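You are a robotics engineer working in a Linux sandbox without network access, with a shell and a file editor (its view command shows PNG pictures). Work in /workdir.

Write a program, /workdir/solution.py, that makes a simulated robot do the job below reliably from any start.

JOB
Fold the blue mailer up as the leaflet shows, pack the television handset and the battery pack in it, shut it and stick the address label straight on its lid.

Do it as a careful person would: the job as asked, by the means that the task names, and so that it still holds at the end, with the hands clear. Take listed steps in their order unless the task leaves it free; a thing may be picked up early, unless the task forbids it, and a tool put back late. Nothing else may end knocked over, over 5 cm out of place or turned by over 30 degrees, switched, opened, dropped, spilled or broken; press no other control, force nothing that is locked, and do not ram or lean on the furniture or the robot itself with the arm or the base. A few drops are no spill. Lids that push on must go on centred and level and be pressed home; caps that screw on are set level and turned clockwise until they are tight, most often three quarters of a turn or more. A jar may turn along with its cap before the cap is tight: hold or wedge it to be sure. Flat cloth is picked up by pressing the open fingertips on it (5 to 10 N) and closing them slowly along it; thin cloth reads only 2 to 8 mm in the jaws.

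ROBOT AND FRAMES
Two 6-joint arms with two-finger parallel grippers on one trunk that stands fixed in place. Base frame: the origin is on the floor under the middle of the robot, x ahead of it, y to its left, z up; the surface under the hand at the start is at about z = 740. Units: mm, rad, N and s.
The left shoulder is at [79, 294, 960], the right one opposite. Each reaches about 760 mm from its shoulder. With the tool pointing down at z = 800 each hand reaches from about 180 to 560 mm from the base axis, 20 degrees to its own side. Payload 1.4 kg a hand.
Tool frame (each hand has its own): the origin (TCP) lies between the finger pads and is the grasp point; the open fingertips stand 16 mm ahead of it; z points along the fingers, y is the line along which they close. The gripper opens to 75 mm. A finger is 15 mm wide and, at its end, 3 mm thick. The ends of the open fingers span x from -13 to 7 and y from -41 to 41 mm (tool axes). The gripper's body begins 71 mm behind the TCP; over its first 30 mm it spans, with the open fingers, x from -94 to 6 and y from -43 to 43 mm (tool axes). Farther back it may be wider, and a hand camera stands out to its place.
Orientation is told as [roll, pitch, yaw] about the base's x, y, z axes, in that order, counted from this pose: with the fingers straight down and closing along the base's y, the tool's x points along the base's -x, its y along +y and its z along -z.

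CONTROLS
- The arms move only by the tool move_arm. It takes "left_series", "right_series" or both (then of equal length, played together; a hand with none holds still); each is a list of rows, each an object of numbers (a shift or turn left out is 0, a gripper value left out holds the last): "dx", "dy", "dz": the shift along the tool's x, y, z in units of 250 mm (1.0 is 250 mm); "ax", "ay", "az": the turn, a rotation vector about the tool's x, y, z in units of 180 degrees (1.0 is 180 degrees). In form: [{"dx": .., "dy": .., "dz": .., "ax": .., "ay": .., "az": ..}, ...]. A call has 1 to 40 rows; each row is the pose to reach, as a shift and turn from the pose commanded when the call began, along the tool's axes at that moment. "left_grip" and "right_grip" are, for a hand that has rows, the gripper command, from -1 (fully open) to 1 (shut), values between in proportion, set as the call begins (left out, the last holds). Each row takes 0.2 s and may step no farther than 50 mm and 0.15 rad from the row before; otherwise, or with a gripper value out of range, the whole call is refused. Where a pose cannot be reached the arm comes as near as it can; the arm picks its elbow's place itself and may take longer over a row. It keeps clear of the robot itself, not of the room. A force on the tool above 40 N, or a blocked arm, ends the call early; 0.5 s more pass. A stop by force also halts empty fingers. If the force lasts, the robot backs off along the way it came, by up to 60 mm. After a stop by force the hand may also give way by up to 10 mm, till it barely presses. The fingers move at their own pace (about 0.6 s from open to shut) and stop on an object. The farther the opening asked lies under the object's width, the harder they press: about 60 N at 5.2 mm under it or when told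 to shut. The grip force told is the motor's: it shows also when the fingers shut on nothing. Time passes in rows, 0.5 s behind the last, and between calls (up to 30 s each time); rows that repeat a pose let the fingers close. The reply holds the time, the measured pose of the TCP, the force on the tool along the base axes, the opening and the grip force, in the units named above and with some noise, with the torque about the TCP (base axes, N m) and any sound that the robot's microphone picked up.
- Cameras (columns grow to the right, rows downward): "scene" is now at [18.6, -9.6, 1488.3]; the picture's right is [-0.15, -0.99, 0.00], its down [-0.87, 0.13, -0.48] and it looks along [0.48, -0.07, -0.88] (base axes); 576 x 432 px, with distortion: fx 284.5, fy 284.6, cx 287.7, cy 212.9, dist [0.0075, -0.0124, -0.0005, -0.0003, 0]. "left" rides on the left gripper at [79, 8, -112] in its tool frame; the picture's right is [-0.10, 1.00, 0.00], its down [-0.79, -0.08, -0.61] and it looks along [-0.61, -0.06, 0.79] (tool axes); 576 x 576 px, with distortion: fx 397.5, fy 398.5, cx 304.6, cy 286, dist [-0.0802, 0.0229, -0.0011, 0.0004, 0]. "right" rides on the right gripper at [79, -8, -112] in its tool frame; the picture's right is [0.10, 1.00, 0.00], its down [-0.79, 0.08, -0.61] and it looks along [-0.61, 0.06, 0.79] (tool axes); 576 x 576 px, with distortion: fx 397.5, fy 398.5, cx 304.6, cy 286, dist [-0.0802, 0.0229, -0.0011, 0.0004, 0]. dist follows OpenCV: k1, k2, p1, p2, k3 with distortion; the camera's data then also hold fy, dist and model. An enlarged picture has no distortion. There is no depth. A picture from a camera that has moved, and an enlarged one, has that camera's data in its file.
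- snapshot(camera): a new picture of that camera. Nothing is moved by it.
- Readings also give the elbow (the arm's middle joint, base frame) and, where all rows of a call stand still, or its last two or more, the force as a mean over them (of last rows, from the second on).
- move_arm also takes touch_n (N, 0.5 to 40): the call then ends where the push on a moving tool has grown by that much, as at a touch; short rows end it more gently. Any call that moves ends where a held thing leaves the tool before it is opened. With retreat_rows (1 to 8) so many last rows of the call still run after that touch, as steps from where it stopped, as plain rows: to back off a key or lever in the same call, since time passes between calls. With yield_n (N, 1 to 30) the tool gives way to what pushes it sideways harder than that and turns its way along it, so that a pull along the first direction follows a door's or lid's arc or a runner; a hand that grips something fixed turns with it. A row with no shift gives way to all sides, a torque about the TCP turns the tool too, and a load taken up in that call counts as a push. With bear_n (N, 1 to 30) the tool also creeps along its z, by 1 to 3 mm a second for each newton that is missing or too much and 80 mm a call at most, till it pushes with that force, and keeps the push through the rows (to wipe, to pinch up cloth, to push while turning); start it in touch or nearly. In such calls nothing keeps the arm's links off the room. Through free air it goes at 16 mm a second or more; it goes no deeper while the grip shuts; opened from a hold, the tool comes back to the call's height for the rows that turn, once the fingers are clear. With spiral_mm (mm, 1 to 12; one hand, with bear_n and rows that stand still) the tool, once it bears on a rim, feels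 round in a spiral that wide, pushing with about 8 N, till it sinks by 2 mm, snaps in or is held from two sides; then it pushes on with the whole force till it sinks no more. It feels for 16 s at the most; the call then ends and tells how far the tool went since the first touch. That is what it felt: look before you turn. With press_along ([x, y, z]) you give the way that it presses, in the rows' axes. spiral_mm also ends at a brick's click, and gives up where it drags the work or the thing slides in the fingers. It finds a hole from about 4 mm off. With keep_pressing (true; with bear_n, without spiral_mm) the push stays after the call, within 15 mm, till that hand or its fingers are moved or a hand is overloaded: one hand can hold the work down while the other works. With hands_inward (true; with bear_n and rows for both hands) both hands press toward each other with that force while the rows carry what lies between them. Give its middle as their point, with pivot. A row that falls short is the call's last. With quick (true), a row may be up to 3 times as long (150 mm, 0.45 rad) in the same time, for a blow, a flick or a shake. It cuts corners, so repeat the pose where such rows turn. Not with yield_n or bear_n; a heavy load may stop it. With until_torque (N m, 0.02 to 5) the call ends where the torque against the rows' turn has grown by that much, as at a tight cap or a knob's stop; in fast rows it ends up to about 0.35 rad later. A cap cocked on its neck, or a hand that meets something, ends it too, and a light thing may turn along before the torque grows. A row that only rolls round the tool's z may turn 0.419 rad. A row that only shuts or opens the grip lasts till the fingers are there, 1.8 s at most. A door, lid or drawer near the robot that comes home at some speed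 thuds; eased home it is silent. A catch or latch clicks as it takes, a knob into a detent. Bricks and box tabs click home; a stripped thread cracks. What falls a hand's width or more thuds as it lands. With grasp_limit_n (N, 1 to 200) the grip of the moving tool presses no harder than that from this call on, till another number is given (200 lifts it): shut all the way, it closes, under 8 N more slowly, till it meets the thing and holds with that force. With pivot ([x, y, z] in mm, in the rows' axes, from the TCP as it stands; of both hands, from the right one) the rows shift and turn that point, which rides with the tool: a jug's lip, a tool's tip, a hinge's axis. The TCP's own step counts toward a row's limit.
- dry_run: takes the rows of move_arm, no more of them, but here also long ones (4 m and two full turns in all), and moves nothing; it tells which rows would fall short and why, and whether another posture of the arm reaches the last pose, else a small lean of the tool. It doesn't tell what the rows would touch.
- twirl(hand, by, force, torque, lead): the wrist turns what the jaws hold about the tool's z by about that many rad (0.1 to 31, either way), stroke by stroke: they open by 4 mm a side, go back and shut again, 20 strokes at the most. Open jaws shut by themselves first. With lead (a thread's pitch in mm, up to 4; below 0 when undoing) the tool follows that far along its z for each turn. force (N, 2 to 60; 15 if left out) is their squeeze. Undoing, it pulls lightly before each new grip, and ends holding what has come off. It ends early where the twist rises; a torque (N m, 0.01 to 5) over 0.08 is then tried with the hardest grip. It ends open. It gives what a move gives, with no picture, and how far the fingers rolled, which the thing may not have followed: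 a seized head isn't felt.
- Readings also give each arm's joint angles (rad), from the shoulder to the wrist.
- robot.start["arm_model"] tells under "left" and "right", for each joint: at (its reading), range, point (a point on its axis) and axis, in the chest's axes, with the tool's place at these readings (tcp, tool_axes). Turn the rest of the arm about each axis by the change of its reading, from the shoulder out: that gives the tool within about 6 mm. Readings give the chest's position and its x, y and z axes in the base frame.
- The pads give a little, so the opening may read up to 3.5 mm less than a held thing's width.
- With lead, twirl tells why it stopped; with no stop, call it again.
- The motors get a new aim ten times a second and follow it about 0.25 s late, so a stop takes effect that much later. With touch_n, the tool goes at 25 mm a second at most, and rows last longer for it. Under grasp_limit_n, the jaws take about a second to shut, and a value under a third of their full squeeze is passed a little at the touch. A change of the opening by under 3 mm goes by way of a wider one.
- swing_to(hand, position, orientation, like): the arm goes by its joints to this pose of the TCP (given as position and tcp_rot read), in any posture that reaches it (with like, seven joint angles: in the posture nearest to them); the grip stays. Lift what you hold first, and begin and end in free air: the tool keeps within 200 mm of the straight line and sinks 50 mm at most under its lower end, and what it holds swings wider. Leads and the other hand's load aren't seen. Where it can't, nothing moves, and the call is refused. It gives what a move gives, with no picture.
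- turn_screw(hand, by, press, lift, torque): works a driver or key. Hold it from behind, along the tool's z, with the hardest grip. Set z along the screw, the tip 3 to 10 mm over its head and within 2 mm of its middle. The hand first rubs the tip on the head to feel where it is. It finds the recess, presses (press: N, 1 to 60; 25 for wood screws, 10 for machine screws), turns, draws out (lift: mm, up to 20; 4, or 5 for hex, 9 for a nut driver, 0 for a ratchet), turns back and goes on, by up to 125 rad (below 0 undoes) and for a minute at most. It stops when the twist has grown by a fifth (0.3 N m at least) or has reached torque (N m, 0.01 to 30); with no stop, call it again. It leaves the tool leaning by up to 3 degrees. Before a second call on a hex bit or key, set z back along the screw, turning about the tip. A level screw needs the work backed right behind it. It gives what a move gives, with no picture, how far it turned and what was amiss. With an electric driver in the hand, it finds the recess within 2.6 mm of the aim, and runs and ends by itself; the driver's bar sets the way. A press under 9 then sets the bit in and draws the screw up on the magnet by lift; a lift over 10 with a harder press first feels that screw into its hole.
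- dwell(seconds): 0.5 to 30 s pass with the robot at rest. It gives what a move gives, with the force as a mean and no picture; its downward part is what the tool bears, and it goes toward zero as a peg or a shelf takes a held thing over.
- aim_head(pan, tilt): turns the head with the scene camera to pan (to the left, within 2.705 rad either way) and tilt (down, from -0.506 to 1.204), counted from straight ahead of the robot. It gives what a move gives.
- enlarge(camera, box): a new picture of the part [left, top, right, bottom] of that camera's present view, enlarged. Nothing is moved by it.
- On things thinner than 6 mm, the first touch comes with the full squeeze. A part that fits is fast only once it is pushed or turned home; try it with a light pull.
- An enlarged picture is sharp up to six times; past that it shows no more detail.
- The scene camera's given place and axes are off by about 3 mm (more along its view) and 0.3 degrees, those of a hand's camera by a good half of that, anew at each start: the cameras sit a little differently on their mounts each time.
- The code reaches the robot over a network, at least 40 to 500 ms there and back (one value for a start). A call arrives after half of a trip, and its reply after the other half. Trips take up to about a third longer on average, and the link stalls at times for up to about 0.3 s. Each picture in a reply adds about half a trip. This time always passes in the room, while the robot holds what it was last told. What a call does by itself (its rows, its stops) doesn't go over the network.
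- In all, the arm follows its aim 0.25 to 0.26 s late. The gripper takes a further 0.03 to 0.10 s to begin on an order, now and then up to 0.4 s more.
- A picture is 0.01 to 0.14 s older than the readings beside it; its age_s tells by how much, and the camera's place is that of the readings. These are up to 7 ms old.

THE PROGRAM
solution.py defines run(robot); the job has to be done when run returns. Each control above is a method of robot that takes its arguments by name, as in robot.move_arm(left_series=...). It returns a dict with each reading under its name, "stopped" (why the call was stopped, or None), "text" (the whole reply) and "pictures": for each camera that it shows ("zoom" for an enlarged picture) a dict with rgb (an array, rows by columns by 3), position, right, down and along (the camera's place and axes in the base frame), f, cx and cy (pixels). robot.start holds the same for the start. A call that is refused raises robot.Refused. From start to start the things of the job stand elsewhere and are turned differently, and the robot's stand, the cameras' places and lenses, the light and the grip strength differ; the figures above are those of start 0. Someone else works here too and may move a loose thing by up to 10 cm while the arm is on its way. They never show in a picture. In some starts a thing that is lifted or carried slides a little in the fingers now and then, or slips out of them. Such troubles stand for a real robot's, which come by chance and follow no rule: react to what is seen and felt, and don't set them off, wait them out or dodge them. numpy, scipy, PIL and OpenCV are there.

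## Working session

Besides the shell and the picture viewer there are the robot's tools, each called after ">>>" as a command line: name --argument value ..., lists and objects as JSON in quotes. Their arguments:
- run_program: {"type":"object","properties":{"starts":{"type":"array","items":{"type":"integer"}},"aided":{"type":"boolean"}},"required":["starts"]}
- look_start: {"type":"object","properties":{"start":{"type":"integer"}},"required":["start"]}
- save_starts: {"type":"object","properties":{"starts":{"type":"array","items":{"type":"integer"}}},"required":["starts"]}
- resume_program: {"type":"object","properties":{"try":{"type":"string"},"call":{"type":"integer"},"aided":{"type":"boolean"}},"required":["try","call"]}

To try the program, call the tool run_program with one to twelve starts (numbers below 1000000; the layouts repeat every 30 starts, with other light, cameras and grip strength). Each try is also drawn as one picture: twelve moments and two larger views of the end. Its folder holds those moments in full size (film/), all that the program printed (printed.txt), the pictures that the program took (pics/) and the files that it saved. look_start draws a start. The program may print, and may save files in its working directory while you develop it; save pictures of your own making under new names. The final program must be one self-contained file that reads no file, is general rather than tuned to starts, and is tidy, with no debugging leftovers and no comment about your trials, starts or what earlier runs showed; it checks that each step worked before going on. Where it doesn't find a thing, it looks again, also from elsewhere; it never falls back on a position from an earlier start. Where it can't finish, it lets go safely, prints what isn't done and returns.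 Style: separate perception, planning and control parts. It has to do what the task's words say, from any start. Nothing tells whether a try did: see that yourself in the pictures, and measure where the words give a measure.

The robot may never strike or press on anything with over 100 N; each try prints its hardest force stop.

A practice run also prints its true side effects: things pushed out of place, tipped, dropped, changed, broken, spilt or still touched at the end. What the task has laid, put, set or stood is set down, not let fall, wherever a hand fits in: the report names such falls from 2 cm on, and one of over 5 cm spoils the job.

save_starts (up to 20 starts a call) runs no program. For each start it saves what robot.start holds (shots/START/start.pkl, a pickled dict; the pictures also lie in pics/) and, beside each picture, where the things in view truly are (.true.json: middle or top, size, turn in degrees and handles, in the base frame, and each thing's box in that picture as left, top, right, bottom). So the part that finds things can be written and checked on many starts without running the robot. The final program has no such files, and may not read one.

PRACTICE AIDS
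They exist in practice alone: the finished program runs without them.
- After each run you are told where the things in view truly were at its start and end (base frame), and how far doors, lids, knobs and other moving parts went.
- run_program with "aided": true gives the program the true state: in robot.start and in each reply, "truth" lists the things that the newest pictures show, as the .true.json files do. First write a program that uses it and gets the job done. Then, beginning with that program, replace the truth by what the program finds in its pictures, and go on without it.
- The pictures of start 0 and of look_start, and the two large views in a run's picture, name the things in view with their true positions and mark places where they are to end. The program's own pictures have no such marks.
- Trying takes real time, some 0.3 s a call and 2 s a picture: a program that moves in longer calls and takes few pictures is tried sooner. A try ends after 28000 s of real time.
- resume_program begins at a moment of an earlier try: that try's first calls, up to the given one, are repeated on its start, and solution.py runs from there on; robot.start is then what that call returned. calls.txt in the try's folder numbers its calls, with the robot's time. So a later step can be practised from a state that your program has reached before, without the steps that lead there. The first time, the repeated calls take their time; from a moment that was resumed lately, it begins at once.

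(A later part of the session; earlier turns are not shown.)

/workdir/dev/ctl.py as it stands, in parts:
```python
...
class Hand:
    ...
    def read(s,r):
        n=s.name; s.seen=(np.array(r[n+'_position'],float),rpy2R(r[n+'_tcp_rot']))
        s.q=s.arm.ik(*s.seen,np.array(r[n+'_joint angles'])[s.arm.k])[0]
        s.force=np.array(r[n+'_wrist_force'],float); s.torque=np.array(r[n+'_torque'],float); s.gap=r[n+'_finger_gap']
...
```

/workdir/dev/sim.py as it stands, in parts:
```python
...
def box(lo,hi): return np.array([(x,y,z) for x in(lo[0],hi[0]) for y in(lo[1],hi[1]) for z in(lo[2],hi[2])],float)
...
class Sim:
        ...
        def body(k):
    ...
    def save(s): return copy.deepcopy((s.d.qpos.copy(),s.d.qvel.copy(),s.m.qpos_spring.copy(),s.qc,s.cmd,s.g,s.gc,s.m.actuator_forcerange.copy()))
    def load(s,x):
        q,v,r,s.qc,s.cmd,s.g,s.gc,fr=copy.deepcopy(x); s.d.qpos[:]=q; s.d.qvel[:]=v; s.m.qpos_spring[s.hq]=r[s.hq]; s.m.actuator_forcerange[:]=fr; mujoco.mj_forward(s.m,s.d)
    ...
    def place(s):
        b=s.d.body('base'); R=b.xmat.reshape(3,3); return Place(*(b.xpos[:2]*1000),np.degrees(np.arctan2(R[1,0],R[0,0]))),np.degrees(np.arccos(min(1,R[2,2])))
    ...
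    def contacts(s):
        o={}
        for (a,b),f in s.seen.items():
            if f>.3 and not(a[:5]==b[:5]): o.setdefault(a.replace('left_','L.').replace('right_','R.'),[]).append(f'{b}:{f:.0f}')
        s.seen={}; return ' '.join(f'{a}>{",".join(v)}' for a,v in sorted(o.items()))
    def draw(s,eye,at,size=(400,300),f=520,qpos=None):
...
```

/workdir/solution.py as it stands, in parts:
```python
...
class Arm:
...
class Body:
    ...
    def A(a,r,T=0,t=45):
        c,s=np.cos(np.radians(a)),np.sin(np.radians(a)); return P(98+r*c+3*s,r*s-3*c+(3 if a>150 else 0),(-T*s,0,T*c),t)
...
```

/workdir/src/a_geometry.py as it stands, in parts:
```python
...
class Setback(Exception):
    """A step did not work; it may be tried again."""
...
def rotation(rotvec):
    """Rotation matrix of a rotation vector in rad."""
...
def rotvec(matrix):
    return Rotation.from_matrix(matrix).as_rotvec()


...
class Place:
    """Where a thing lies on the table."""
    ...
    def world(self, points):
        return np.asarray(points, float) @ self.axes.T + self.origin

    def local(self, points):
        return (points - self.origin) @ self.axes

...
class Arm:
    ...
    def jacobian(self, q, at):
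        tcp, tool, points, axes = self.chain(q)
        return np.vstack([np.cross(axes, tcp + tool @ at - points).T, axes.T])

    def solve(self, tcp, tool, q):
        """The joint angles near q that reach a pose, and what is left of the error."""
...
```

View /workdir/start0/pics/000_scene.png

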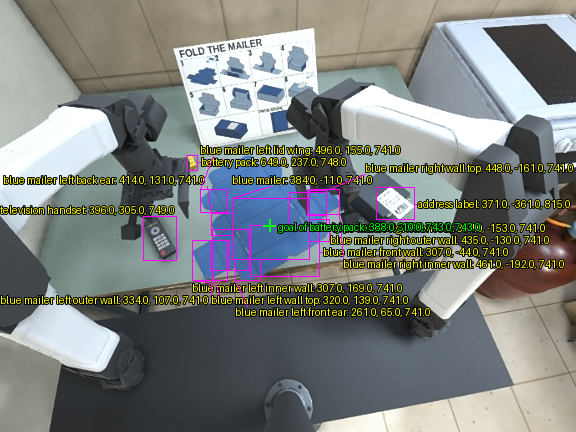

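```bash
cd /workdir; ls pics start0/pics shots/7/pics runs/020_start7 runs/020_start7/pics; python3 -c "
import json
d=json.load(open('shots/7/pics/000_scene.true.json'))
for t in d['things']: print(t)
print(open('shots/7/pics/000_scene.json').read())
"; cat dev/e11.py; cat dev/a2.py dev/a3.py dev/util.py dev/sheet.py
```

```text
pics:
rect.png
s.png
sheet0.png
sheet1.png

runs/020_start7:
calls.txt
film
film.png
pics
printed.txt
solution.py

runs/020_start7/pics:
000_left.json
000_left.png
000_right.json
000_right.png
000_scene.json
000_scene.png
010_right.json
010_right.png
015_right.json
015_right.png
018_right.json
018_right.png
021_right.json
021_right.png
023_right.json
023_right.png
025_right.json
025_right.png
029_right.json
029_right.png
032_right.json
032_right.png
034_right.json
034_right.png
037_right.json
037_right.png
039_right.json
039_right.png
042_right.json
042_right.png
046_right.json
046_right.png
049_right.json
049_right.png

shots/7/pics:
000_left.json
000_left.png
000_left.true.json
000_right.json
000_right.png
000_right.true.json
000_scene.json
000_scene.png
000_scene.true.json

start0/pics:
000_left.json
000_left.png
000_right.json
000_right.png
000_scene.json
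000_scene.png
{'name': 'blue mailer', 'centre': [387.0, -64.0, 741.0], 'size': [196.0, 108.0, 3.0], 'yaw': -100.0, 'tilt': 0, 'foot_top_z': [740.0, 743.0], 'box': [249, 188, 319, 222]}
{'name': 'television handset', 'centre': [358.0, 300.0, 749.0], 'size': [136.0, 42.0, 18.0], 'yaw': 136.0, 'tilt': 0, 'foot_top_z': [740.0, 758.0], 'box': [131, 211, 178, 257]}
{'name': 'blue mailer inside', 'top': [391.0, -65.0, 743.0], 'size': [152.0, 81.0], 'yaw': -100.0}
{'name': 'battery pack', 'centre': [279.0, 124.0, 748.0], 'size': [60.0, 45.0, 16.0], 'yaw': 176.0, 'tilt': 0, 'foot_top_z': [740.0, 756.0], 'box': [213, 237, 231, 262]}
{'name': 'address label', 'centre': [358.0, -464.0, 815.0], 'size': [62.0, 85.0, 0.0], 'yaw': -115.0, 'tilt': 0, 'foot_top_z': [814.0, 816.0], 'box': [417, 163, 441, 193]}
{'name': 'blue mailer right front ear', 'centre': [285.0, -167.0, 741.0], 'handles': [[285.0, -185.0, 741.0]], 'moves': 'turns', 'axis': [-0.98, 0.17, 0.0], 'pivot': [287.0, -143.0, 741.0], 'now': -0.0, 'shut_open': [90.0, 0.0], 'box': [318, 221, 337, 240]}
{'name': 'blue mailer right outer wall', 'centre': [365.0, -191.0, 741.0], 'moves': 'turns', 'axis': [-0.98, 0.17, 0.0], 'pivot': [370.0, -161.0, 741.0], 'now': -0.0, 'shut_open': [90.0, 0.0], 'box': [317, 187, 341, 221]}
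{'name': 'blue mailer front wall', 'centre': [304.0, -50.0, 741.0], 'moves': 'turns', 'axis': [0.17, 0.98, 0.0], 'pivot': [334.0, -55.0, 741.0], 'now': 0.0, 'shut_open': [90.0, 0.0], 'box': [249, 220, 319, 242]}
{'name': 'blue mailer right wall top', 'centre': [359.0, -225.0, 741.0], 'moves': 'turns', 'axis': [-0.98, 0.17, 0.0], 'pivot': [359.0, -221.0, 741.0], 'now': 0.0, 'shut_open': [90.0, 0.0], 'box': [339, 200, 343, 220]}
{'name': 'blue mailer right inner wall', 'centre': [353.0, -257.0, 741.0], 'handles': [[349.0, -279.0, 741.0]], 'moves': 'turns', 'axis': [-0.98, 0.17, 0.0], 'pivot': [358.0, -228.0, 741.0], 'now': 0.0, 'shut_open': [90.0, 0.0], 'box': [341, 189, 364, 220]}
{'name': 'blue mailer right back ear', 'centre': [448.0, -196.0, 741.0], 'handles': [[441.0, -213.0, 741.0]], 'moves': 'turns', 'axis': [-0.98, 0.17, 0.0], 'pivot': [454.0, -172.0, 741.0], 'now': 0.0, 'shut_open': [90.0, 0.0], 'box': [315, 171, 332, 187]}
{'name': 'blue mailer left front ear', 'centre': [326.0, 67.0, 741.0], 'handles': [[333.0, 84.0, 741.0]], 'moves': 'turns', 'axis': [0.98, -0.17, 0.0], 'pivot': [319.0, 44.0, 741.0], 'now': -0.0, 'shut_open': [90.0, 0.0], 'box': [232, 222, 250, 241]}
{'name': 'blue mailer back wall', 'centre': [470.0, -79.0, 741.0], 'moves': 'turns', 'axis': [-0.17, -0.98, 0.0], 'pivot': [440.0, -74.0, 741.0], 'now': -0.0, 'shut_open': [90.0, 0.0], 'box': [259, 170, 316, 188]}
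{'name': 'blue mailer left outer wall', 'centre': [409.0, 63.0, 741.0], 'moves': 'turns', 'axis': [0.98, -0.17, 0.0], 'pivot': [404.0, 33.0, 741.0], 'now': -0.0, 'shut_open': [90.0, 0.0], 'box': [228, 188, 250, 222]}
{'name': 'blue mailer left wall top', 'centre': [415.0, 96.0, 741.0], 'moves': 'turns', 'axis': [0.98, -0.17, 0.0], 'pivot': [415.0, 93.0, 741.0], 'now': 0.0, 'shut_open': [90.0, 0.0], 'box': [225, 190, 230, 220]}
{'name': 'blue mailer left inner wall', 'centre': [421.0, 129.0, 741.0], 'handles': [[425.0, 151.0, 741.0]], 'moves': 'turns', 'axis': [0.98, -0.17, 0.0], 'pivot': [416.0, 99.0, 741.0], 'now': 0.0, 'shut_open': [90.0, 0.0], 'box': [204, 190, 228, 220]}
{"position": [14.2, -10.8, 1484.3], "right": [-0.1778, -0.9841, 0.0], "down": [-0.8893, 0.1607, -0.4282], "along": [0.4214, -0.0761, -0.9037], "f": 285.3, "cx": 287.7, "cy": 212.9, "fy": 285.4, "dist": [0.0075, -0.0124, -0.0005, -0.0003, 0], "model": "radial", "age_s": 0.091}
def run(robot):
    b=Body(robot); m=truth(robot.start)['blue mailer']; M=Frame(m['centre'],m['yaw'])
    b.right.offset=np.radians([-0.39,0.54,-0.61,1.64,0.94,5.43]); b.left.offset=np.radians([1.61,-0.31,1.52,-4.2,2.5,0.26])
    def look(tag,cam='right'):
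        r=b.call('snapshot',camera=cam); T=truth(r)
        a=np.radians(np.cumsum([T.get('blue mailer right '+n,{'now':0})['now'] for n in('outer wall','wall top','inner wall')])); h=np.sin(a)@[61,6.7,58.5]
        tprint(r,tag+f' h={h:.1f} F'+str(M.R.T@b.right.force)+str(M.R.T@(b.right.point(b.right.way.at)-M.c))); return h
    RL=Ry(-20)@D0
    b.swing('right',W(M,(240,0,120),D0)); b.swing('left',W(M,(-60,0,100),RL))
    b.go(left=W(M,(-55,0,15),RL),grip={'left':1,'right':1})
    H=lambda F,n=1:W(M,(-55,0,1),RL,F,n=n)
    b.go(left=[H((0,0,0),3),H((0,0,-4),2),H((0,0,-15))],step=8); b.show('press',M=M)
    CL=(1,3,16)
    P=lambda u,w,F=(0,0,0),t=0,n=1:W(M,(u,0,w),Ry(t)@D0,F,CL,n=n)
    for k in range(4):
        b.go(right=[P(230,20,t=3),P(230,3,t=3),P(230,0,(0,0,-2),3,4),P(230,0,(0,0,-4),3,2)],step=20)
        b.go(right=[P(224.5,0,(-6,0,-4),3,4)]); b.show('push',['right'],M)
        b.go(right=[P(224,8,(-6,0,0),3),P(222,20,(-6,0,0),3),P(217,33,(-6,0,0),3),P(207,46,(-6,0,0),3),P(200,50,(-5,0,0),3),P(215,38,(0,0,0),3),P(235,30,t=3)]); h=look('rel')
        if h>5: break
    else: return
    b.go(right=[P(232,3,t=10),P(232,0,(0,0,-1),10,3)])
    b.go(right=[P(224,0,(-2,0,0),10,2),P(220,10,(-3,0,0),10),P(205,30,(-2,0,0),20),P(185,35,t=35),P(160,25,t=45)],step=12)
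    if look('under')<25: return
    P=lambda u,w,F=(0,0,0),t=0:W(M,(u,0,w),Ry(t)@D0,F)
    def A(a,r,T=0,t=45):
        c,s=np.cos(np.radians(a)),np.sin(np.radians(a)); return P(98+r*c+3*s,r*s-3*c+(3 if a>150 else 0),(-T*s,0,T*c),t)
    for top,wait in((110,0),(110,12),(145,0),(178,0),(178,10)):
        b.go(right=[A(a,50,2) for a in range(40,top+1,15)]+[A(top,50,3)],step=15); look(f'{top}')
        if wait: b.call('dwell',seconds=wait)
        b.go(right=[A(a,50) for a in range(top,69,-15)]+[P(150,50,t=45),P(175,55,t=45)],step=25); look('rel')
    b.call('dwell',seconds=10); look('rel 10s')
    print(time.time()-b.t0)
for f in('lib','kin','blank'): exec(open(f'/workdir/dev/{f}.py').read())
from scipy.optimize import least_squares
from PIL import Image
P2,N2=edge_samples(OUTLINE)
def fit(c,M,tcp):
    B=blueness(c['rgb']); g=c['rgb'].astype(np.float32).sum(2)
    P=np.array([M.p(u,v,2.2) for u,v in P2]); Pn=np.array([M.p(u,v,2.2) for u,v in P2+N2])
    x=np.zeros(6); H,W=B.shape
    for rad in(45,30,16,8,4,3):
        cc=moved(c,x,tcp); q=project(cc,P); n=project(cc,Pn)-q; n/=np.linalg.norm(n,axis=1)[:,None]
        d=(P-cc['position']); ok=(d@cc['along']>0.65*np.linalg.norm(d,axis=1))&(q>4).all(1)&(q<W-5).all(1)&(q[:,1]<390)
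        t=np.arange(-rad-4,rad+4.1,0.5); S=(q[:,None]+t[None,:,None]*n[:,None]).astype(np.float32)
        v=cv2.remap(B,S[...,0],S[...,1],cv2.INTER_LINEAR,borderMode=cv2.BORDER_REPLICATE); br=cv2.remap(g,S[...,0],S[...,1],cv2.INTER_LINEAR)
        sc=(v[:,6:-10]-v[:,10:-6])*(v[:,:-16]>0.15)*(br[:,16:]>190)*(v[:,16:]<0.1); k=sc.argmax(1); i=np.arange(len(k))
        ok&=sc[i,k]>0.05; tq=q+t[8:-8][k][:,None]*n
        if ok.sum()<15: return None
        f=lambda x:np.r_[((project(moved(c,x,tcp),P[ok])-tq[ok])*n[ok]).sum(1),x[:3]/20,x[3:]/0.15]
        r=least_squares(f,x,loss='soft_l1' if rad>10 else 'cauchy',f_scale=max(0.7,rad/8),x_scale=[1,1,1,.005,.005,.005]); x=r.x
    res=f(x)[:-6]; cov=np.linalg.inv(r.jac.T@r.jac)
    return x,ok.sum(),np.median(abs(res)),np.sqrt(np.diag(cov))
out={}
for s in(2,7):
    D=pickle.load(open(f'/workdir/runs/008_start{s}/log.pkl','rb')); st=pickle.load(open(f'/workdir/shots/{s}/start.pkl','rb'))
    M=Frame(D['m']['centre'],D['m']['yaw']); ims=[]
    for i,L in enumerate(D['log']):
        h=L['h']; A=Arm(D['model'][h]); c=L['r']['pictures'][h]; c0=st['pictures'][h]
        C=lambda c:np.array([c['right'],c['down'],c['along']]).T
        R0=rpy2R(st[h+'_tcp_rot']); R=C(c)@C(c0).T@R0; U,_,V=np.linalg.svd(R); R=U@V
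        p=c['position']-R@R0.T@(c0['position']-st[h+'_position']); q,_=A.ik(p,R,A.ik(*L['cmd'])[0])
        o=fit(c,M,p)
        if o is None: print(i,'none'); continue
        x=o[0]; out[s,i]=dict(h=h,q=q,p=p,R=R,x=x,sd=o[3],tag=L['tag'],cmd=L['cmd'],model=D['model'][h],med=o[2])
        if s==7 or i<17: print(s,i,h[0],L['tag'],'q',np.degrees(q).round().astype(int),'e',(p-L['cmd'][0]).round().astype(int),'| dp',x[:3],'dr',np.degrees(x[3:]),o[1],round(o[2],2),o[3][:3].max().round(1))
        im=c['rgb'].copy(); cc=moved(c,x,p)
        for u in project(cc,np.array([M.p(u,v,2.2) for u,v in P2])):
            if abs(u).max()<2000: cv2.circle(im,tuple(u.round().astype(int)),2,(255,255,0),-1)
        ims.append(cv2.resize(im,(288,288),interpolation=cv2.INTER_AREA))
Image.fromarray(np.vstack([np.hstack(ims[k:k+5]) for k in(0,28)])).save('/workdir/pics/s.png')
pickle.dump(out,open('/workdir/dev/cal.pkl','wb'))
for f in('lib','kin','blank'): exec(open(f'/workdir/dev/{f}.py').read())
from scipy.optimize import least_squares
np.set_printoptions(precision=2,suppress=True,linewidth=200)
out=pickle.load(open('/workdir/dev/cal.pkl','rb'))
def grav(A,q):
    p,R,P,ax=A.chain(q); W=p+R@[-44,0,-110]
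    pts=[(1.5,(P[1]+P[2])/2,1),(1.0,(P[2]+P[3])/2,2),(.45,P[4],3),(.4,P[5],4),(.7,W,5)]
    return np.array([sum(m*9.81*np.cross(c-P[j],[0,0,-1])@ax[j] for m,c,k in pts if k>=j) for j in range(6)])/1000
for s in(2,7):
  for h in('right','left'):
    S=[v for k,v in out.items() if k[0]==s and v['h']==h and v['tag']=='free' and v['sd'][:3].max()<3 and abs(v['x'][:3]).max()<20]
    A=Arm(S[0]['model']); G=np.array([grav(A,v['q']) for v in S]); 
    DQ=np.array([np.linalg.solve(A.jac(v['q']),v['x']) for v in S])
    print(s,h,len(S),'dq mean',np.degrees(DQ.mean(0)),'sd',np.degrees(DQ.std(0)),'G',G.mean(0),G.std(0))
    for name in('off','off+cam','off+cam+sag','all'):
        def f(x,raw=False):
            r=[]
            for v,g in zip(S,G):
                dq=x[:6].copy()
                if 'sag' in name or name=='all': dq+=g*np.r_[[x[12]]*3,[x[13]]*3]
                p,R=A.fk(v['q']+dq)
                if name!='off': p=p+R@x[6:9]; R=R@rv(x[9:12])
                if name=='all': p=p+x[14:17]; R=rv(x[17:20])@R; p=p+np.cross(x[17:20],p-A.pt[0])
                e=np.r_[p-v['p']-v['x'][:3],logR(R@(rv(v['x'][3:])@v['R']).T)]
                r.append(e if raw else e/np.hypot(v['sd'],[1,1,1,.004,.004,.004]))
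            if raw: return np.array(r)
            return np.r_[np.ravel(r),x[:6]/.1,x[6:9]/2,x[9:12]/.005,x[12:14]/.05,x[14:17]/2,x[17:20]/.01]
        x=least_squares(f,np.zeros(20),loss='soft_l1').x; e=f(x,True)
        print(f'   {name:12s} rms',np.sqrt((e[:,:3]**2).mean(0)),np.degrees(np.sqrt((e[:,3:]**2).mean(0))),'off',np.degrees(x[:6]),'cam',x[6:9],'sag',np.degrees(x[12:14]))
import json,numpy as np,cv2
from PIL import Image
def loadpic(p):
    c=json.load(open(p.replace('.png','.json')))
    c={k:(np.array(v) if isinstance(v,list) else v) for k,v in c.items()}
    c['rgb']=np.array(Image.open(p).convert('RGB')); return c
def project(c,P):
    P=np.asarray(P,float)-c['position']
    z=P@c['along']; x=P@c['right']/z; y=P@c['down']/z
    if 'dist' in c:
        k1,k2,p1,p2,k3=c['dist']; r2=x*x+y*y; g=1+k1*r2+k2*r2*r2+k3*r2**3
        x,y=x*g+2*p1*x*y+p2*(r2+2*x*x),y*g+p1*(r2+2*y*y)+2*p2*x*y
    return np.stack([c['f']*x+c['cx'],c.get('fy',c['f'])*y+c['cy']],-1)
def rectify(c,org,yaw,xr,yr,s,z):
    a=np.radians(yaw); u=np.arange(xr[0],xr[1],1/s); v=np.arange(yr[1],yr[0],-1/s)
    U,V=np.meshgrid(u,v)
    P=np.stack([org[0]+U*np.cos(a)-V*np.sin(a),org[1]+U*np.sin(a)+V*np.cos(a),U*0+z],-1)
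    q=project(c,P).astype(np.float32)
    return cv2.remap(c['rgb'],q[...,0],q[...,1],cv2.INTER_CUBIC)
import sys,glob
from PIL import Image,ImageDraw
def sheet(files,out,cols=3,w=576):
    ims=[Image.open(f).convert('RGB') for f in files]
    ims=[i.resize((w,int(i.height*w/i.width)),Image.LANCZOS) for i in ims]
    h=max(i.height for i in ims); rows=(len(ims)+cols-1)//cols
    W=Image.new('RGB',(w*min(cols,len(ims)),h*rows))
    for k,(i,f) in enumerate(zip(ims,files)):
        ImageDraw.Draw(i).text((3,3),f.split('/')[-1][:-4],fill=(255,0,0),font_size=14); W.paste(i,((k%cols)*w,(k//cols)*h))
    W.save(out)
if __name__=='__main__':
    run=sorted(glob.glob('/workdir/runs/'+sys.argv[1]+'*'))[-1]
    cols=int(sys.argv[2]); w=int(sys.argv[3]); fs=[]
    for p in sys.argv[4:]: fs+=sorted(glob.glob(run+'/'+(p if '/' in p else 'pics/'+p)+'*.png'))
    sheet(fs,'/workdir/pics/s.png',cols,w); print(run,len(fs))
```

```bash
cd /workdir; ls runs/002_start0/pics runs/003_start0/pics; python3 - <<'E'
import json,glob
seen={}
for f in sorted(glob.glob('shots/*/pics/000_scene.true.json')):
    d=json.load(open(f)); T={t['name']:t for t in d['things']}
    for k,t in T.items():
        if k not in seen: seen[k]=t
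    g=lambda n:(tuple(T[n]['centre'][:2]),T[n]['yaw']) if n in T else None
    print(f.split('/')[1],g('blue mailer'),g('television handset'),g('battery pack'),g('address label'),[k for k in T if not k.startswith(('blue mailer','television','battery','address'))])
for k,t in seen.items(): print(k,t.get('shut_open'),t.get('size'))
E
```

```text
runs/002_start0/pics:
000_left.json
000_left.png
000_right.json
000_right.png
000_scene.json
000_scene.png
002_scene.json
002_scene.png
004_zoom.json
004_zoom.png
005_zoom.json
005_zoom.png
006_zoom.json
006_zoom.png
007_zoom.json
007_zoom.png
008_zoom.json
008_zoom.png
009_zoom.json
009_zoom.png
010_zoom.json
010_zoom.png

runs/003_start0/pics:
000_left.json
000_left.png
000_right.json
000_right.png
000_scene.json
000_scene.png
003_zoom.json
003_zoom.png
004_zoom.json
004_zoom.png
011_zoom.json
011_zoom.png
012_zoom.json
012_zoom.png
014_zoom.json
014_zoom.png
015_zoom.json
015_zoom.png
019_zoom.json
019_zoom.png
020_zoom.json
020_zoom.png
022_zoom.json
022_zoom.png
023_zoom.json
023_zoom.png
025_right.json
025_right.png
0 ((384.0, -11.0), -67.0) ((396.0, 305.0), 27.0) ((649.0, 237.0), 107.0) ((371.0, -361.0), -59.0) []
1 ((341.0, -84.0), -100.0) ((296.0, 227.0), 150.0) ((430.0, 250.0), -5.0) ((335.0, -378.0), -108.0) []
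10 ((383.0, -67.0), -113.0) ((292.0, 161.0), 113.0) ((402.0, 254.0), 79.0) ((412.0, -429.0), -83.0) []
11 ((263.0, -158.0), -75.0) ((308.0, 177.0), -165.0) ((457.0, 99.0), -8.0) ((383.0, -522.0), -57.0) []
12 ((344.0, 1.0), -120.0) ((392.0, 389.0), -19.0) ((561.0, 272.0), 100.0) ((346.0, -385.0), -78.0) []
13 ((435.0, 5.0), -38.0) ((407.0, 414.0), 82.0) ((373.0, 268.0), 160.0) ((413.0, -287.0), -89.0) ['label feeder']
14 ((372.0, -99.0), -68.0) ((350.0, 249.0), -118.0) ((458.0, 133.0), -131.0) ((327.0, -414.0), -104.0) ['label feeder']
15 ((424.0, -19.0), -68.0) ((454.0, 353.0), 38.0) ((337.0, 358.0), -22.0) ((425.0, -375.0), -100.0) []
16 ((440.0, -68.0), -9.0) ((487.0, 359.0), -2.0) ((279.0, 207.0), -132.0) ((357.0, -322.0), -121.0) ['label feeder']
17 ((448.0, -77.0), 113.0) ((393.0, 498.0), 137.0) ((385.0, 361.0), -93.0) ((388.0, -365.0), -69.0) []
18 ((432.0, -78.0), 38.0) ((426.0, 359.0), -77.0) ((645.0, 282.0), 160.0) ((480.0, -360.0), -54.0) []
19 ((344.0, -33.0), -100.0) ((586.0, 404.0), -23.0) ((577.0, 236.0), 178.0) ((426.0, -299.0), -80.0) []
2 ((455.0, -18.0), -78.0) ((390.0, 417.0), -121.0) ((581.0, 280.0), 14.0) ((475.0, -355.0), -59.0) []
3 ((293.0, -43.0), -99.0) ((328.0, 278.0), 74.0) ((427.0, 212.0), -49.0) ((296.0, -366.0), -75.0) []
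4 ((416.0, -128.0), 134.0) ((252.0, 123.0), -55.0) ((431.0, 110.0), 4.0) ((372.0, -452.0), -86.0) []
5 ((468.0, -110.0), -124.0) ((547.0, 149.0), 46.0) ((434.0, 173.0), 87.0) ((402.0, -470.0), -95.0) []
6 ((367.0, 11.0), -106.0) ((347.0, 368.0), 106.0) ((528.0, 411.0), -6.0) ((429.0, -281.0), -106.0) []
7 ((387.0, -64.0), -100.0) ((358.0, 300.0), 136.0) ((279.0, 124.0), 176.0) ((358.0, -464.0), -115.0) []
8 ((360.0, 8.0), -119.0) ((320.0, 468.0), 167.0) ((576.0, 234.0), -147.0) ((361.0, -296.0), -107.0) []
9 ((277.0, -177.0), -111.0) ((372.0, 304.0), -107.0) ((513.0, 99.0), 63.0) ((348.0, -474.0), -86.0) []
blue mailer None [196.0, 108.0, 3.0]
television handset None [136.0, 42.0, 18.0]
blue mailer inside None [152.0, 81.0]
battery pack None [60.0, 45.0, 16.0]
address label None [62.0, 85.0, 0.0]
blue mailer left inner wall [90.0, 0.0] None
blue mailer right front ear [90.0, 0.0] None
blue mailer left wall top [90.0, 0.0] None
blue mailer front wall [90.0, 0.0] None
blue mailer left outer wall [90.0, 0.0] None
blue mailer left back ear [90.0, 0.0] None
blue mailer right outer wall [90.0, 0.0] None
blue mailer right wall top [90.0, 0.0] None
blue mailer left front ear [90.0, 0.0] None
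blue mailer left lid wing [90.0, 0.0] None
blue mailer right inner wall [90.0, 0.0] None
blue mailer right back ear [90.0, 0.0] None
blue mailer back wall [90.0, 0.0] None
label feeder None [120.0, 118.0, 75.0]
blue mailer tuck flap [90.0, 0.0] None
blue mailer lid [90.0, 0.0] None
blue mailer right lid wing [90.0, 0.0] None
```

```bash
cd /workdir; python3 dev/sheet.py 002 3 480 '00[4-9]_zoom' '010_zoom'
```

```text
/workdir/runs/002_start0 7
```

View /workdir/pics/s.png

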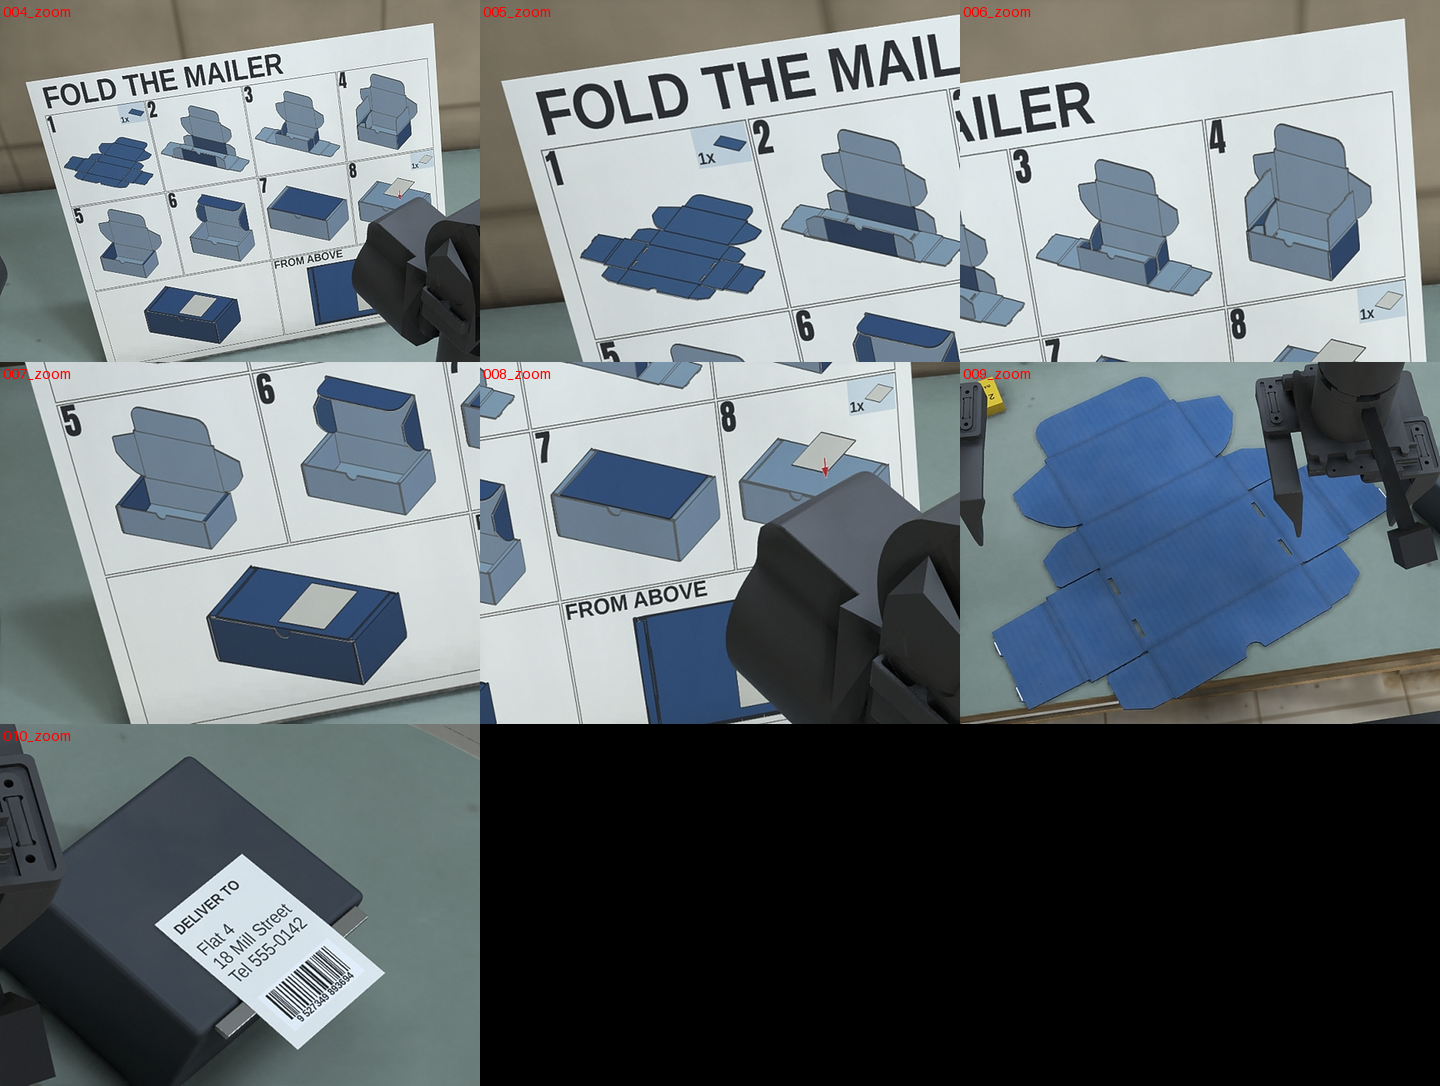

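```bash
cd /workdir; head -c 3500 runs/020_start7/printed.txt; echo; cat dev/lib.py | head -60; grep -n "e\[" runs/019_start7/printed.txt | head -12
```

```text
[4] t=6 press | l [-59.5  -3.4  -4.1] e[-4.5 -3.4 -5.1] r[-0.2  0.8 -0.2] F[-1.1  0.9 16.8] g0 | r [240.4  -2.7 117.9] e[ 0.4 -2.7 -2.1] r[-0.7  0.1  0.1] F[ 0.2 -0.9  0.7] g0
[6] t=11 push | r [223.1  -2.8  -1.1] e[-1.4 -2.8 -1.1] r[-0.4  0.7 -0.4] F[ 8.2 -3.2  6. ] g0
rel h=0.4 F[-1.7  2.5  0.8][233.1  -3.   29.6] box[387, -64, 741] y-100 t0 Ro=1 Rt=-1 Ri=-1
[10] t=18 push | r [223.6  -3.3  -1. ] e[-0.9 -3.3 -1. ] r[-0.5  0.8 -0.3] F[ 7.8 -1.   7.2] g0
rel h=17.3 F[-0.4  0.5  1.5][237.   -2.6  26.7] box[387, -64, 741] y-100 t0 Rt=10 Ri=7
under h=70.3 F[ 1.  -1.6  2. ][165.6  -3.   21. ] box[387, -64, 741] y-100 t0 Ro=13 Rt=30 Ri=19
110 h=113.9 F[2.7 0.2 2.7][84.8 -1.5 44.7] box[389, -60, 741] y-99 t0 Ro=104 Rt=12 Ri=7
rel h=107.8 F[-1.6 -2.5  0.5][175.5  -1.   53.4] box[389, -60, 741] y-99 t0 Ro=50 Rt=12 Ri=7
110 h=111.0 F[1.7 0.4 2.3][81.5 -2.1 47.2] box[389, -60, 741] y-99 t0 Ro=107 Rt=12 Ri=7
rel h=118.2 F[-1.4 -2.   0.4][174.3  -0.5  54.4] box[389, -60, 741] y-99 t0 Ro=62 Rt=12 Ri=7
145 h=63.8 F[ 3.2 -3.8  5.7][58.8 -2.7 31.4] box[389, -60, 741] y-99 t0 Ro=140 Rt=12 Ri=7
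rel h=123.2 F[-2.2 -2.6  0.8][175.3   2.1  54.8] box[389, -60, 741] y-99 t0 Ro=72 Rt=12 Ri=7
178 h=58.9 F[14.  -5.8 19.1][56.7 -3.4 27.5] box[389, -60, 741] y-99 t0 Ro=142 Rt=12 Ri=7
rel h=124.5 F[-1.  -2.4  0.8][174.1  -0.   52.3] box[389, -60, 741] y-99 t0 Ro=78 Rt=12 Ri=7
178 h=58.9 F[15.6 -6.  18.8][57.7 -3.7 26.7] box[389, -60, 741] y-99 t0 Ro=142 Rt=12 Ri=7
rel h=124.2 F[-1.8 -3.2  0.3][175.4   0.3  53.7] box[389, -59, 741] y-99 t0 Ro=85 Rt=12 Ri=7
rel 10s h=124.2 F[-1.  -2.6  0.6][175.7   0.9  53.8] box[389, -60, 741] y-99 t0 Ro=85 Rt=12 Ri=7
169.91903591156006

import numpy as np, cv2, os, sys, time, json, pickle
from scipy.spatial.transform import Rotation as Rot
np.set_printoptions(precision=1,suppress=True,linewidth=200)
R_DOWN=np.diag([-1.,1.,-1.])
def rpy2R(rpy): return Rot.from_euler('xyz',rpy).as_matrix()@R_DOWN
def R2rpy(R): return Rot.from_matrix(R@R_DOWN.T).as_euler('xyz')
def rv(v): return Rot.from_rotvec(v).as_matrix()
def Rx(d): return rv([np.radians(d),0,0])
def Ry(d): return rv([0,np.radians(d),0])
def Rz(d): return rv([0,0,np.radians(d)])
def logR(R): return Rot.from_matrix(R).as_rotvec()
class Bot:
    def __init__(s,robot):
        s.r=robot; s.last=robot.start; s.cmd={h:s.meas(h) for h in('left','right')}; s.n=0
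    def meas(s,h): return np.array(s.last[h+'_position'],float),rpy2R(s.last[h+'_tcp_rot'])
    def call(s,name,**k):
        t=time.time(); r=getattr(s.r,name)(**k); s.n+=1; s.dt=time.time()-t
        if 'left_position' in r: s.last=r
        return r
    def swing(s,h,p,R):
        r=s.call('swing_to',hand=h,position=[float(v) for v in p],orientation=[float(v) for v in R2rpy(R)])
        s.cmd[h]=(np.array(p,float),R); return r
    def go(s,left=None,right=None,step=40,astep=0.13,hold=0,lg=None,rg=None,**k):
        way={h:w for h,w in(('left',left),('right',right)) if w is not None}
        way={h:([w] if isinstance(w,tuple) else w) for h,w in way.items()}
        for h,g in(('left',lg),('right',rg)):
            if g is not None and h not in way: way[h]=[s.cmd[h]]
        m=max(len(w) for w in way.values())
        way={h:[s.cmd[h]]+w+[w[-1]]*(m-len(w)) for h,w in way.items()}
        rows={h:[] for h in way}
        for i in range(m):
            n=1
            for w in way.values():
                n=max(n,int(np.ceil(np.linalg.norm(np.array(w[i+1][0])-w[i][0])/step)),int(np.ceil(np.linalg.norm(logR(w[i][1].T@w[i+1][1]))/astep)))
            for h,w in way.items():
                a=logR(w[i][1].T@w[i+1][1])
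                for j in range(1,n+1): rows[h].append((np.array(w[i][0])+(np.array(w[i+1][0])-w[i][0])*j/n,w[i][1]@rv(a*j/n)))
        for h in rows: rows[h]+=[rows[h][-1]]*hold
        N=len(next(iter(rows.values())))
        for a in range(0,N,40):
            kw=dict(k)
            for h in rows:
                p0,R0=s.cmd[h]; ser=[]
                for p,R in rows[h][a:a+40]:
                    d=R0.T@(p-p0)/250; w=logR(R0.T@R)/np.pi
                    ser.append(dict(zip(('dx','dy','dz','ax','ay','az'),map(float,np.r_[d,w]))))
                kw[h+'_series']=ser
            if lg is not None: kw['left_grip']=lg
            if rg is not None: kw['right_grip']=rg
            r=s.call('move_arm',**kw)
            for h in rows: s.cmd[h]=rows[h][a:a+40][-1]
            if r['stopped']:
                print('STOPPED',r['stopped']); break
        return r
    def show(s,tag,hs=('left','right')):
        o=f'[{s.n}] t={s.last["t"]} {tag}'
        for h in hs:
            p,R=s.meas(h); c,Rc=s.cmd[h]
            o+=f' | {h[0]} {p} e{p-c} r{np.degrees(logR(R@Rc.T))} F{np.array(s.last[h+"_wrist_force"])} g{s.last[h+"_finger_gap"]}'
        print(o)
1:[4] t=6 press | l [-60.7  -4.7  -5.3] e[-5.7 -4.7 -6.3] r[-0.4  1.   0. ] F[-0.6  1.1 23.9] g0 | r [240.3  -3.1 118.2] e[ 0.3 -3.1 -1.8] r[-0.6 -0.1 -0. ] F[-0.1 -0.2  1.5] g0
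2:[6] t=11 push | r [223.8  -2.7  -0.9] e[-0.7 -2.7 -0.9] r[-0.4  0.3 -0.4] F[ 6.3 -2.1  6.9] g0
7:[17] t=22 push | r [223.7  -1.8  -0.9] e[-0.8 -1.8 -0.9] r[-0.   0.2 -0.3] F[ 5.9 -2.5  5.2] g0
12:[28] t=34 push | r [224.7  -2.2  -1. ] e[ 0.2 -2.2 -1. ] r[-0.5 -0.  -0.5] F[ 5.6 -0.6  5.6] g0
```

```bash
cd /workdir; cat > src/d_control.py <<'E'


# ======================================================================================
# Control: the two hands
# ======================================================================================

STIFFNESS = vec(80, 80, 80, 10, 10, 10) * 1000      # of the joints, N mm / rad
FRICTION = vec(350, 1050, 950, 70, 70, 70)          # of the joints, N mm
TIP = vec(1, 0, 16)                                 # end of the shut fingers, tool frame
OPEN = 75.0


@dataclass
class Way:
    """A pose of the tool, told by where its point `at` is, and the push it exerts there."""
    point: np.ndarray
    axes: np.ndarray
    force: np.ndarray = field(default_factory=lambda: np.zeros(3))
    at: np.ndarray = field(default_factory=TIP.copy)
    rows: int = 1

    @property
    def tcp(self):
        return self.point - self.axes @ self.at

    def moved(self, shift=0.0, force=(0, 0, 0), rows=1):
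        return Way(self.point + shift, self.axes, vec(*force), self.at, rows)

    def toward(self, other, share):
        point = self.tcp + self.axes @ other.at
        return Way(point + (other.point - point) * share,
                   self.axes @ rotation(rotvec(self.axes.T @ other.axes) * share),
                   self.force + (other.force - self.force) * share, other.at)


Row = namedtuple("Row", "tcp axes goal drift way")


def apart(a, b):
    """Distance and angle (rad) between two poses."""
    return np.linalg.norm(a.tcp - b.tcp), np.linalg.norm(rotvec(a.axes.T @ b.axes))


class Hand:
    """One arm: what it reads, how far off that reading is, and what it was last told."""

    def __init__(self, side, start):
        self.side, self.name = side, HAND_NAME[side]
        self.arm = Arm(start["arm_model"][self.name], vec(*start["chest position"]))
        self.offset = np.zeros(6)
        self.sag = np.zeros(6)
        self.read(start)
        self.resync()

    def read(self, reply):
        self.read_tcp = vec(*reply[self.name + "_position"])
        self.read_axes = (Rotation.from_euler("xyz", reply[self.name + "_tcp_rot"]).as_matrix()
                          @ TOOL_DOWN)
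        joints = vec(*reply[self.name + "_joint angles"])[Arm.MOVING]
        self.joints = self.arm.solve(self.read_tcp, self.read_axes, joints)[0]
        self.force = vec(*reply[self.name + "_wrist_force"])
        self.gap = reply[self.name + "_finger_gap"]

    def pose(self):
        return self.arm.pose(self.joints + self.offset)

    def point(self, at=TIP):
        tcp, axes = self.pose()
        return tcp + axes @ at

    @property
    def way(self):
        return self.told.way

    def resync(self):
        """After a stop the arm's aim is where it stands."""
        way = Way(self.point(), self.pose()[1])
        self.told = Row(self.read_tcp, self.read_axes, self.joints, np.zeros(6), way)

    def learn_sag(self):
        self.sag = np.clip(self.sag + 0.6 * (self.told.goal - self.joints), -0.03, 0.03)

    def plan(self, ways):
        """Commands that make the soft joints follow the ways and push as they say."""
        goal, drift, rows = self.told.goal, self.told.drift, []
        low, high = self.arm.low + 0.02, self.arm.high - 0.02
        for way in ways:
            true, error = self.arm.solve(way.tcp, way.axes, goal + self.offset)
            if error > 6:
                raise Setback(f"the {self.name} hand does not reach {way.point.round()}")
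            drift = np.clip(drift + (true - self.offset - goal) / 0.004, -1, 1)
            goal = true - self.offset
            torque = self.arm.jacobian(true, way.at)[:3].T @ way.force + FRICTION * drift
            command = goal + self.sag + torque / STIFFNESS
            if error > 1 or (command < low).any() or (command > high).any():  # DEV
                log("LIMIT", self.name, way.point, round(error, 1), np.degrees(command))  # DEV
            rows.append(Row(*self.arm.pose(np.clip(command, low, high)), goal, drift, way))
        return rows

    def series(self, rows):
        tcp, axes = self.told.tcp, self.told.axes
        steps = [np.r_[axes.T @ (row.tcp - tcp) / 250, rotvec(axes.T @ row.axes) / np.pi]
                 for row in rows]
        return [dict(zip(("dx", "dy", "dz", "ax", "ay", "az"), step.tolist())) for step in steps]


class Body:
    """Moves both hands along ways given in the base frame."""

    def __init__(self, robot):
        self.robot = robot
        self.hands = {side: Hand(side, robot.start) for side in SIDES}
        self.sounds = ""

    def call(self, name, **arguments):
        reply = getattr(self.robot, name)(**arguments)
        if "left_position" in reply:
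            for hand in self.hands.values():
                hand.read(reply)
            self.sounds += reply["text"]
        trace(self, name, reply)  # DEV
        return reply

    def wait(self, seconds):
        self.call("dwell", seconds=seconds)

    def go(self, ways, gaps=None, step=30.0, free=False, **options):
        """Play the ways of one or both hands together; `free` says that they end in free air."""
        gaps = gaps or {}
        ways = {**{side: [self.hands[side].way] for side in gaps}, **ways}
        rows = self._rows(self._interpolated(ways, step))
        grips = {HAND_NAME[side] + "_grip": 1 - 2 * gap / OPEN for side, gap in gaps.items()}
        for first in range(0, len(next(iter(rows.values()))), 40):
            part = {side: rows[side][first:first + 40] for side in rows}
            series = {HAND_NAME[s] + "_series": self.hands[s].series(part[s]) for s in part}
            reply = self.call("move_arm", **series, **grips, **options)
            for side in part:
                self.hands[side].told = part[side][-1]
            if reply["stopped"]:
                for hand in self.hands.values():
                    hand.resync()
                raise Setback(f"the move was stopped: {reply['stopped']}")
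        if free:
            for side in rows:
                self.hands[side].learn_sag()

    def _interpolated(self, ways, step):
        legs = max(map(len, ways.values()))
        tracks = {side: [self.hands[side].way] + track + track[-1:] * (legs - len(track))
                  for side, track in ways.items()}
        fine = {side: [] for side in ways}
        for leg in range(legs):
            pairs = {side: track[leg:leg + 2] for side, track in tracks.items()}
            count = 1
            for a, b in pairs.values():
                shift, angle = apart(a, b)
                count = max(count, b.rows if b is not a else 1, shift / step, angle / 0.12,
                            np.linalg.norm(a.force - b.force) / 5)
            count = int(np.ceil(count))
            for side, (a, b) in pairs.items():
                fine[side] += [a.toward(b, (i + 1) / count) for i in range(count)]
        return fine

    def _rows(self, ways):
        plans = {side: self.hands[side].plan(track) for side, track in ways.items()}
        rows = {side: [self.hands[side].told] for side in plans}
        for targets in zip(*plans.values()):
            strides = [apart(rows[side][-1], row) for side, row in zip(plans, targets)]
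            count = int(np.ceil(max(max(shift / 48, angle / 0.145, 1) for shift, angle in strides)))
            for side, row in zip(plans, targets):
                last = rows[side][-1]
                twist = rotvec(last.axes.T @ row.axes)
                rows[side] += [row._replace(tcp=last.tcp + (row.tcp - last.tcp) * share,
                                            axes=last.axes @ rotation(twist * share))
                               for share in np.arange(1, count + 1) / count]
        return {side: track[1:] + track[-1:] for side, track in rows.items()}
E
cat > dev/dev.py <<'E'


# ---- development helpers (never part of the final file) ----
import os, pickle, time
np.set_printoptions(precision=1, suppress=True, linewidth=200)
TRUTHNAME = {'front': 'front wall', 'back': 'back wall', 'lid': 'lid', 'flap': 'tuck flap'}
SHORT = {'front': 'F', 'back': 'B', 'lid': 'L', 'flap': 'T'}
for s_, w_ in ((1, 'right'), (-1, 'left')):
    for k_, t_, a_ in (('front ear', 'front ear', 'fe'), ('back ear', 'back ear', 'be'), ('wing', 'lid wing', 'w'), ('outer', 'outer wall', 'o'), ('top', 'wall top', 't'), ('inner', 'inner wall', 'i')):
        TRUTHNAME[k_, s_] = w_ + ' ' + t_; SHORT[k_, s_] = w_[0].upper() + a_
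DEV = {'n': 0, 'truth': {}, 'file': None, 'place': None, 'tag': '', 'echo': False}
def log(*a):
    line = ' '.join(str(x) for x in a)
    if DEV['echo']: print(line); return
    if DEV['file'] is None: DEV['file'] = open('log.txt', 'w')
    DEV['file'].write(line + '\n'); DEV['file'].flush()
def take_truth(reply):
    for t in reply.get('truth') or []: DEV['truth'][t['name']] = t
def true_angles():
    return {k: DEV['truth'].get('blue mailer ' + n, {'now': 0.0})['now'] for k, n in TRUTHNAME.items()}
def true_place(name='blue mailer'):
    t = DEV['truth'][name]; return Place(t['centre'][0], t['centre'][1], t['yaw'])
def angle_text(A): return ' '.join(f'{SHORT[k]}={a:.0f}' for k, a in A.items() if abs(a) > 1.5)
def truth_text():
    if 'blue mailer' not in DEV['truth']: return ''
    p = true_place(); return f"box({p.x:.0f},{p.y:.0f},{p.yaw:.0f},t{DEV['truth']['blue mailer'].get('tilt')}) " + angle_text(true_angles())
def trace(body, name, reply):
    import sys
    DEV['n'] += 1; take_truth(reply)
    f = sys._getframe(2); names = []
    while f and len(names) < 2:
        if f.f_code.co_name not in ('go', 'call', 'wait', '<lambda>', '<listcomp>', '<dictcomp>', 'move'): names.append(f.f_code.co_name)
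        f = f.f_back
    o = f"[{DEV['n']}] {'<'.join(names)}"
    if 'left_position' in reply:
        P = DEV['place'] or Place(0, 0, 0); o += f" t={reply['t']:.0f}"
        for h in body.hands.values():
            if np.linalg.norm(h.read_tcp - getattr(h, 'logged', 0)) > 1.5 or abs(h.gap - getattr(h, 'lgap', 0)) > 1.5:
                o += f" |{h.name[0]}{P.local(h.point()).round().astype(int)} F{(h.force @ P.axes).round().astype(int)} g{h.gap:.0f}"; h.logged = h.read_tcp; h.lgap = h.gap
        for line in reply['text'].split('\n'):
            if line and not line.startswith(('t:', 'left_', 'right_', 'chest', 'head', 'left joints', 'right joints', 'stops so far')): o += '\n      > ' + line[:200]
    if hasattr(body.robot, 'contacts'): o += ' ' + truth_text() + '\n         ' + body.robot.contacts()
    elif reply.get('truth'): o += ' ' + truth_text()
    log(o.rstrip())
E
cat > dev/build.py <<'E'
"""python3 dev/build.py [extra dev files...] -> solution.py ; 'final' strips development lines"""
import sys,glob,re
src=''.join(open(f).read() for f in sorted(glob.glob('/workdir/src/*.py')))
if sys.argv[1:]==['final']:
    src=''.join(l for l in src.splitlines(True) if not l.rstrip().endswith('# DEV'))
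else:
    src+=open('/workdir/dev/dev.py').read()+''.join('\n'+open(f).read() for f in sys.argv[1:])
compile(src,'solution.py','exec'); open('/workdir/solution.py','w').write(src); print(len(src.splitlines()),'lines')
E
cat > dev/h.py <<'E'
import glob
for f_ in sorted(glob.glob('/workdir/src/*.py'))+['/workdir/dev/dev.py','/workdir/dev/sim.py','/workdir/dev/aided.py']: exec(compile(open(f_).read(),f_,'exec'))
from PIL import Image,ImageDraw
DEV['echo']=True
ITEMS=[('television handset',(136,42,18),Place(380,380,30),.11,(30,30,30)),('battery pack',(60,45,16),Place(520,360,10),.08,(230,200,30))]
def film(sim,calls=None,n=12,eye=(-250,-420,330),at=(0,20,50),cols=4,size=(380,300),f=560,out='/workdir/pics/s.png',place=None,times=None):
    F=[x for x in sim.frames if calls is None or calls[0]<=x[1]<=calls[1]]; P=place or sim.place()[0]; ims=[]
    for i in (np.linspace(0,len(F)-1,n).round().astype(int) if times is None else [np.argmin([abs(x[0]-t) for x in F]) for t in times]):
        im=Image.fromarray(sim.draw(P.world(eye),P.world(at),size,f,F[i][2])); ImageDraw.Draw(im).text((3,3),f'[{F[i][1]}] {F[i][0]:.1f}',fill=(200,0,0),font_size=14); ims.append(np.array(im))
    while len(ims)%cols: ims.append(ims[0]*0)
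    Image.fromarray(np.vstack([np.hstack(ims[k:k+cols]) for k in range(0,len(ims),cols)])).save(out)
E
```

```text
(no output)
```

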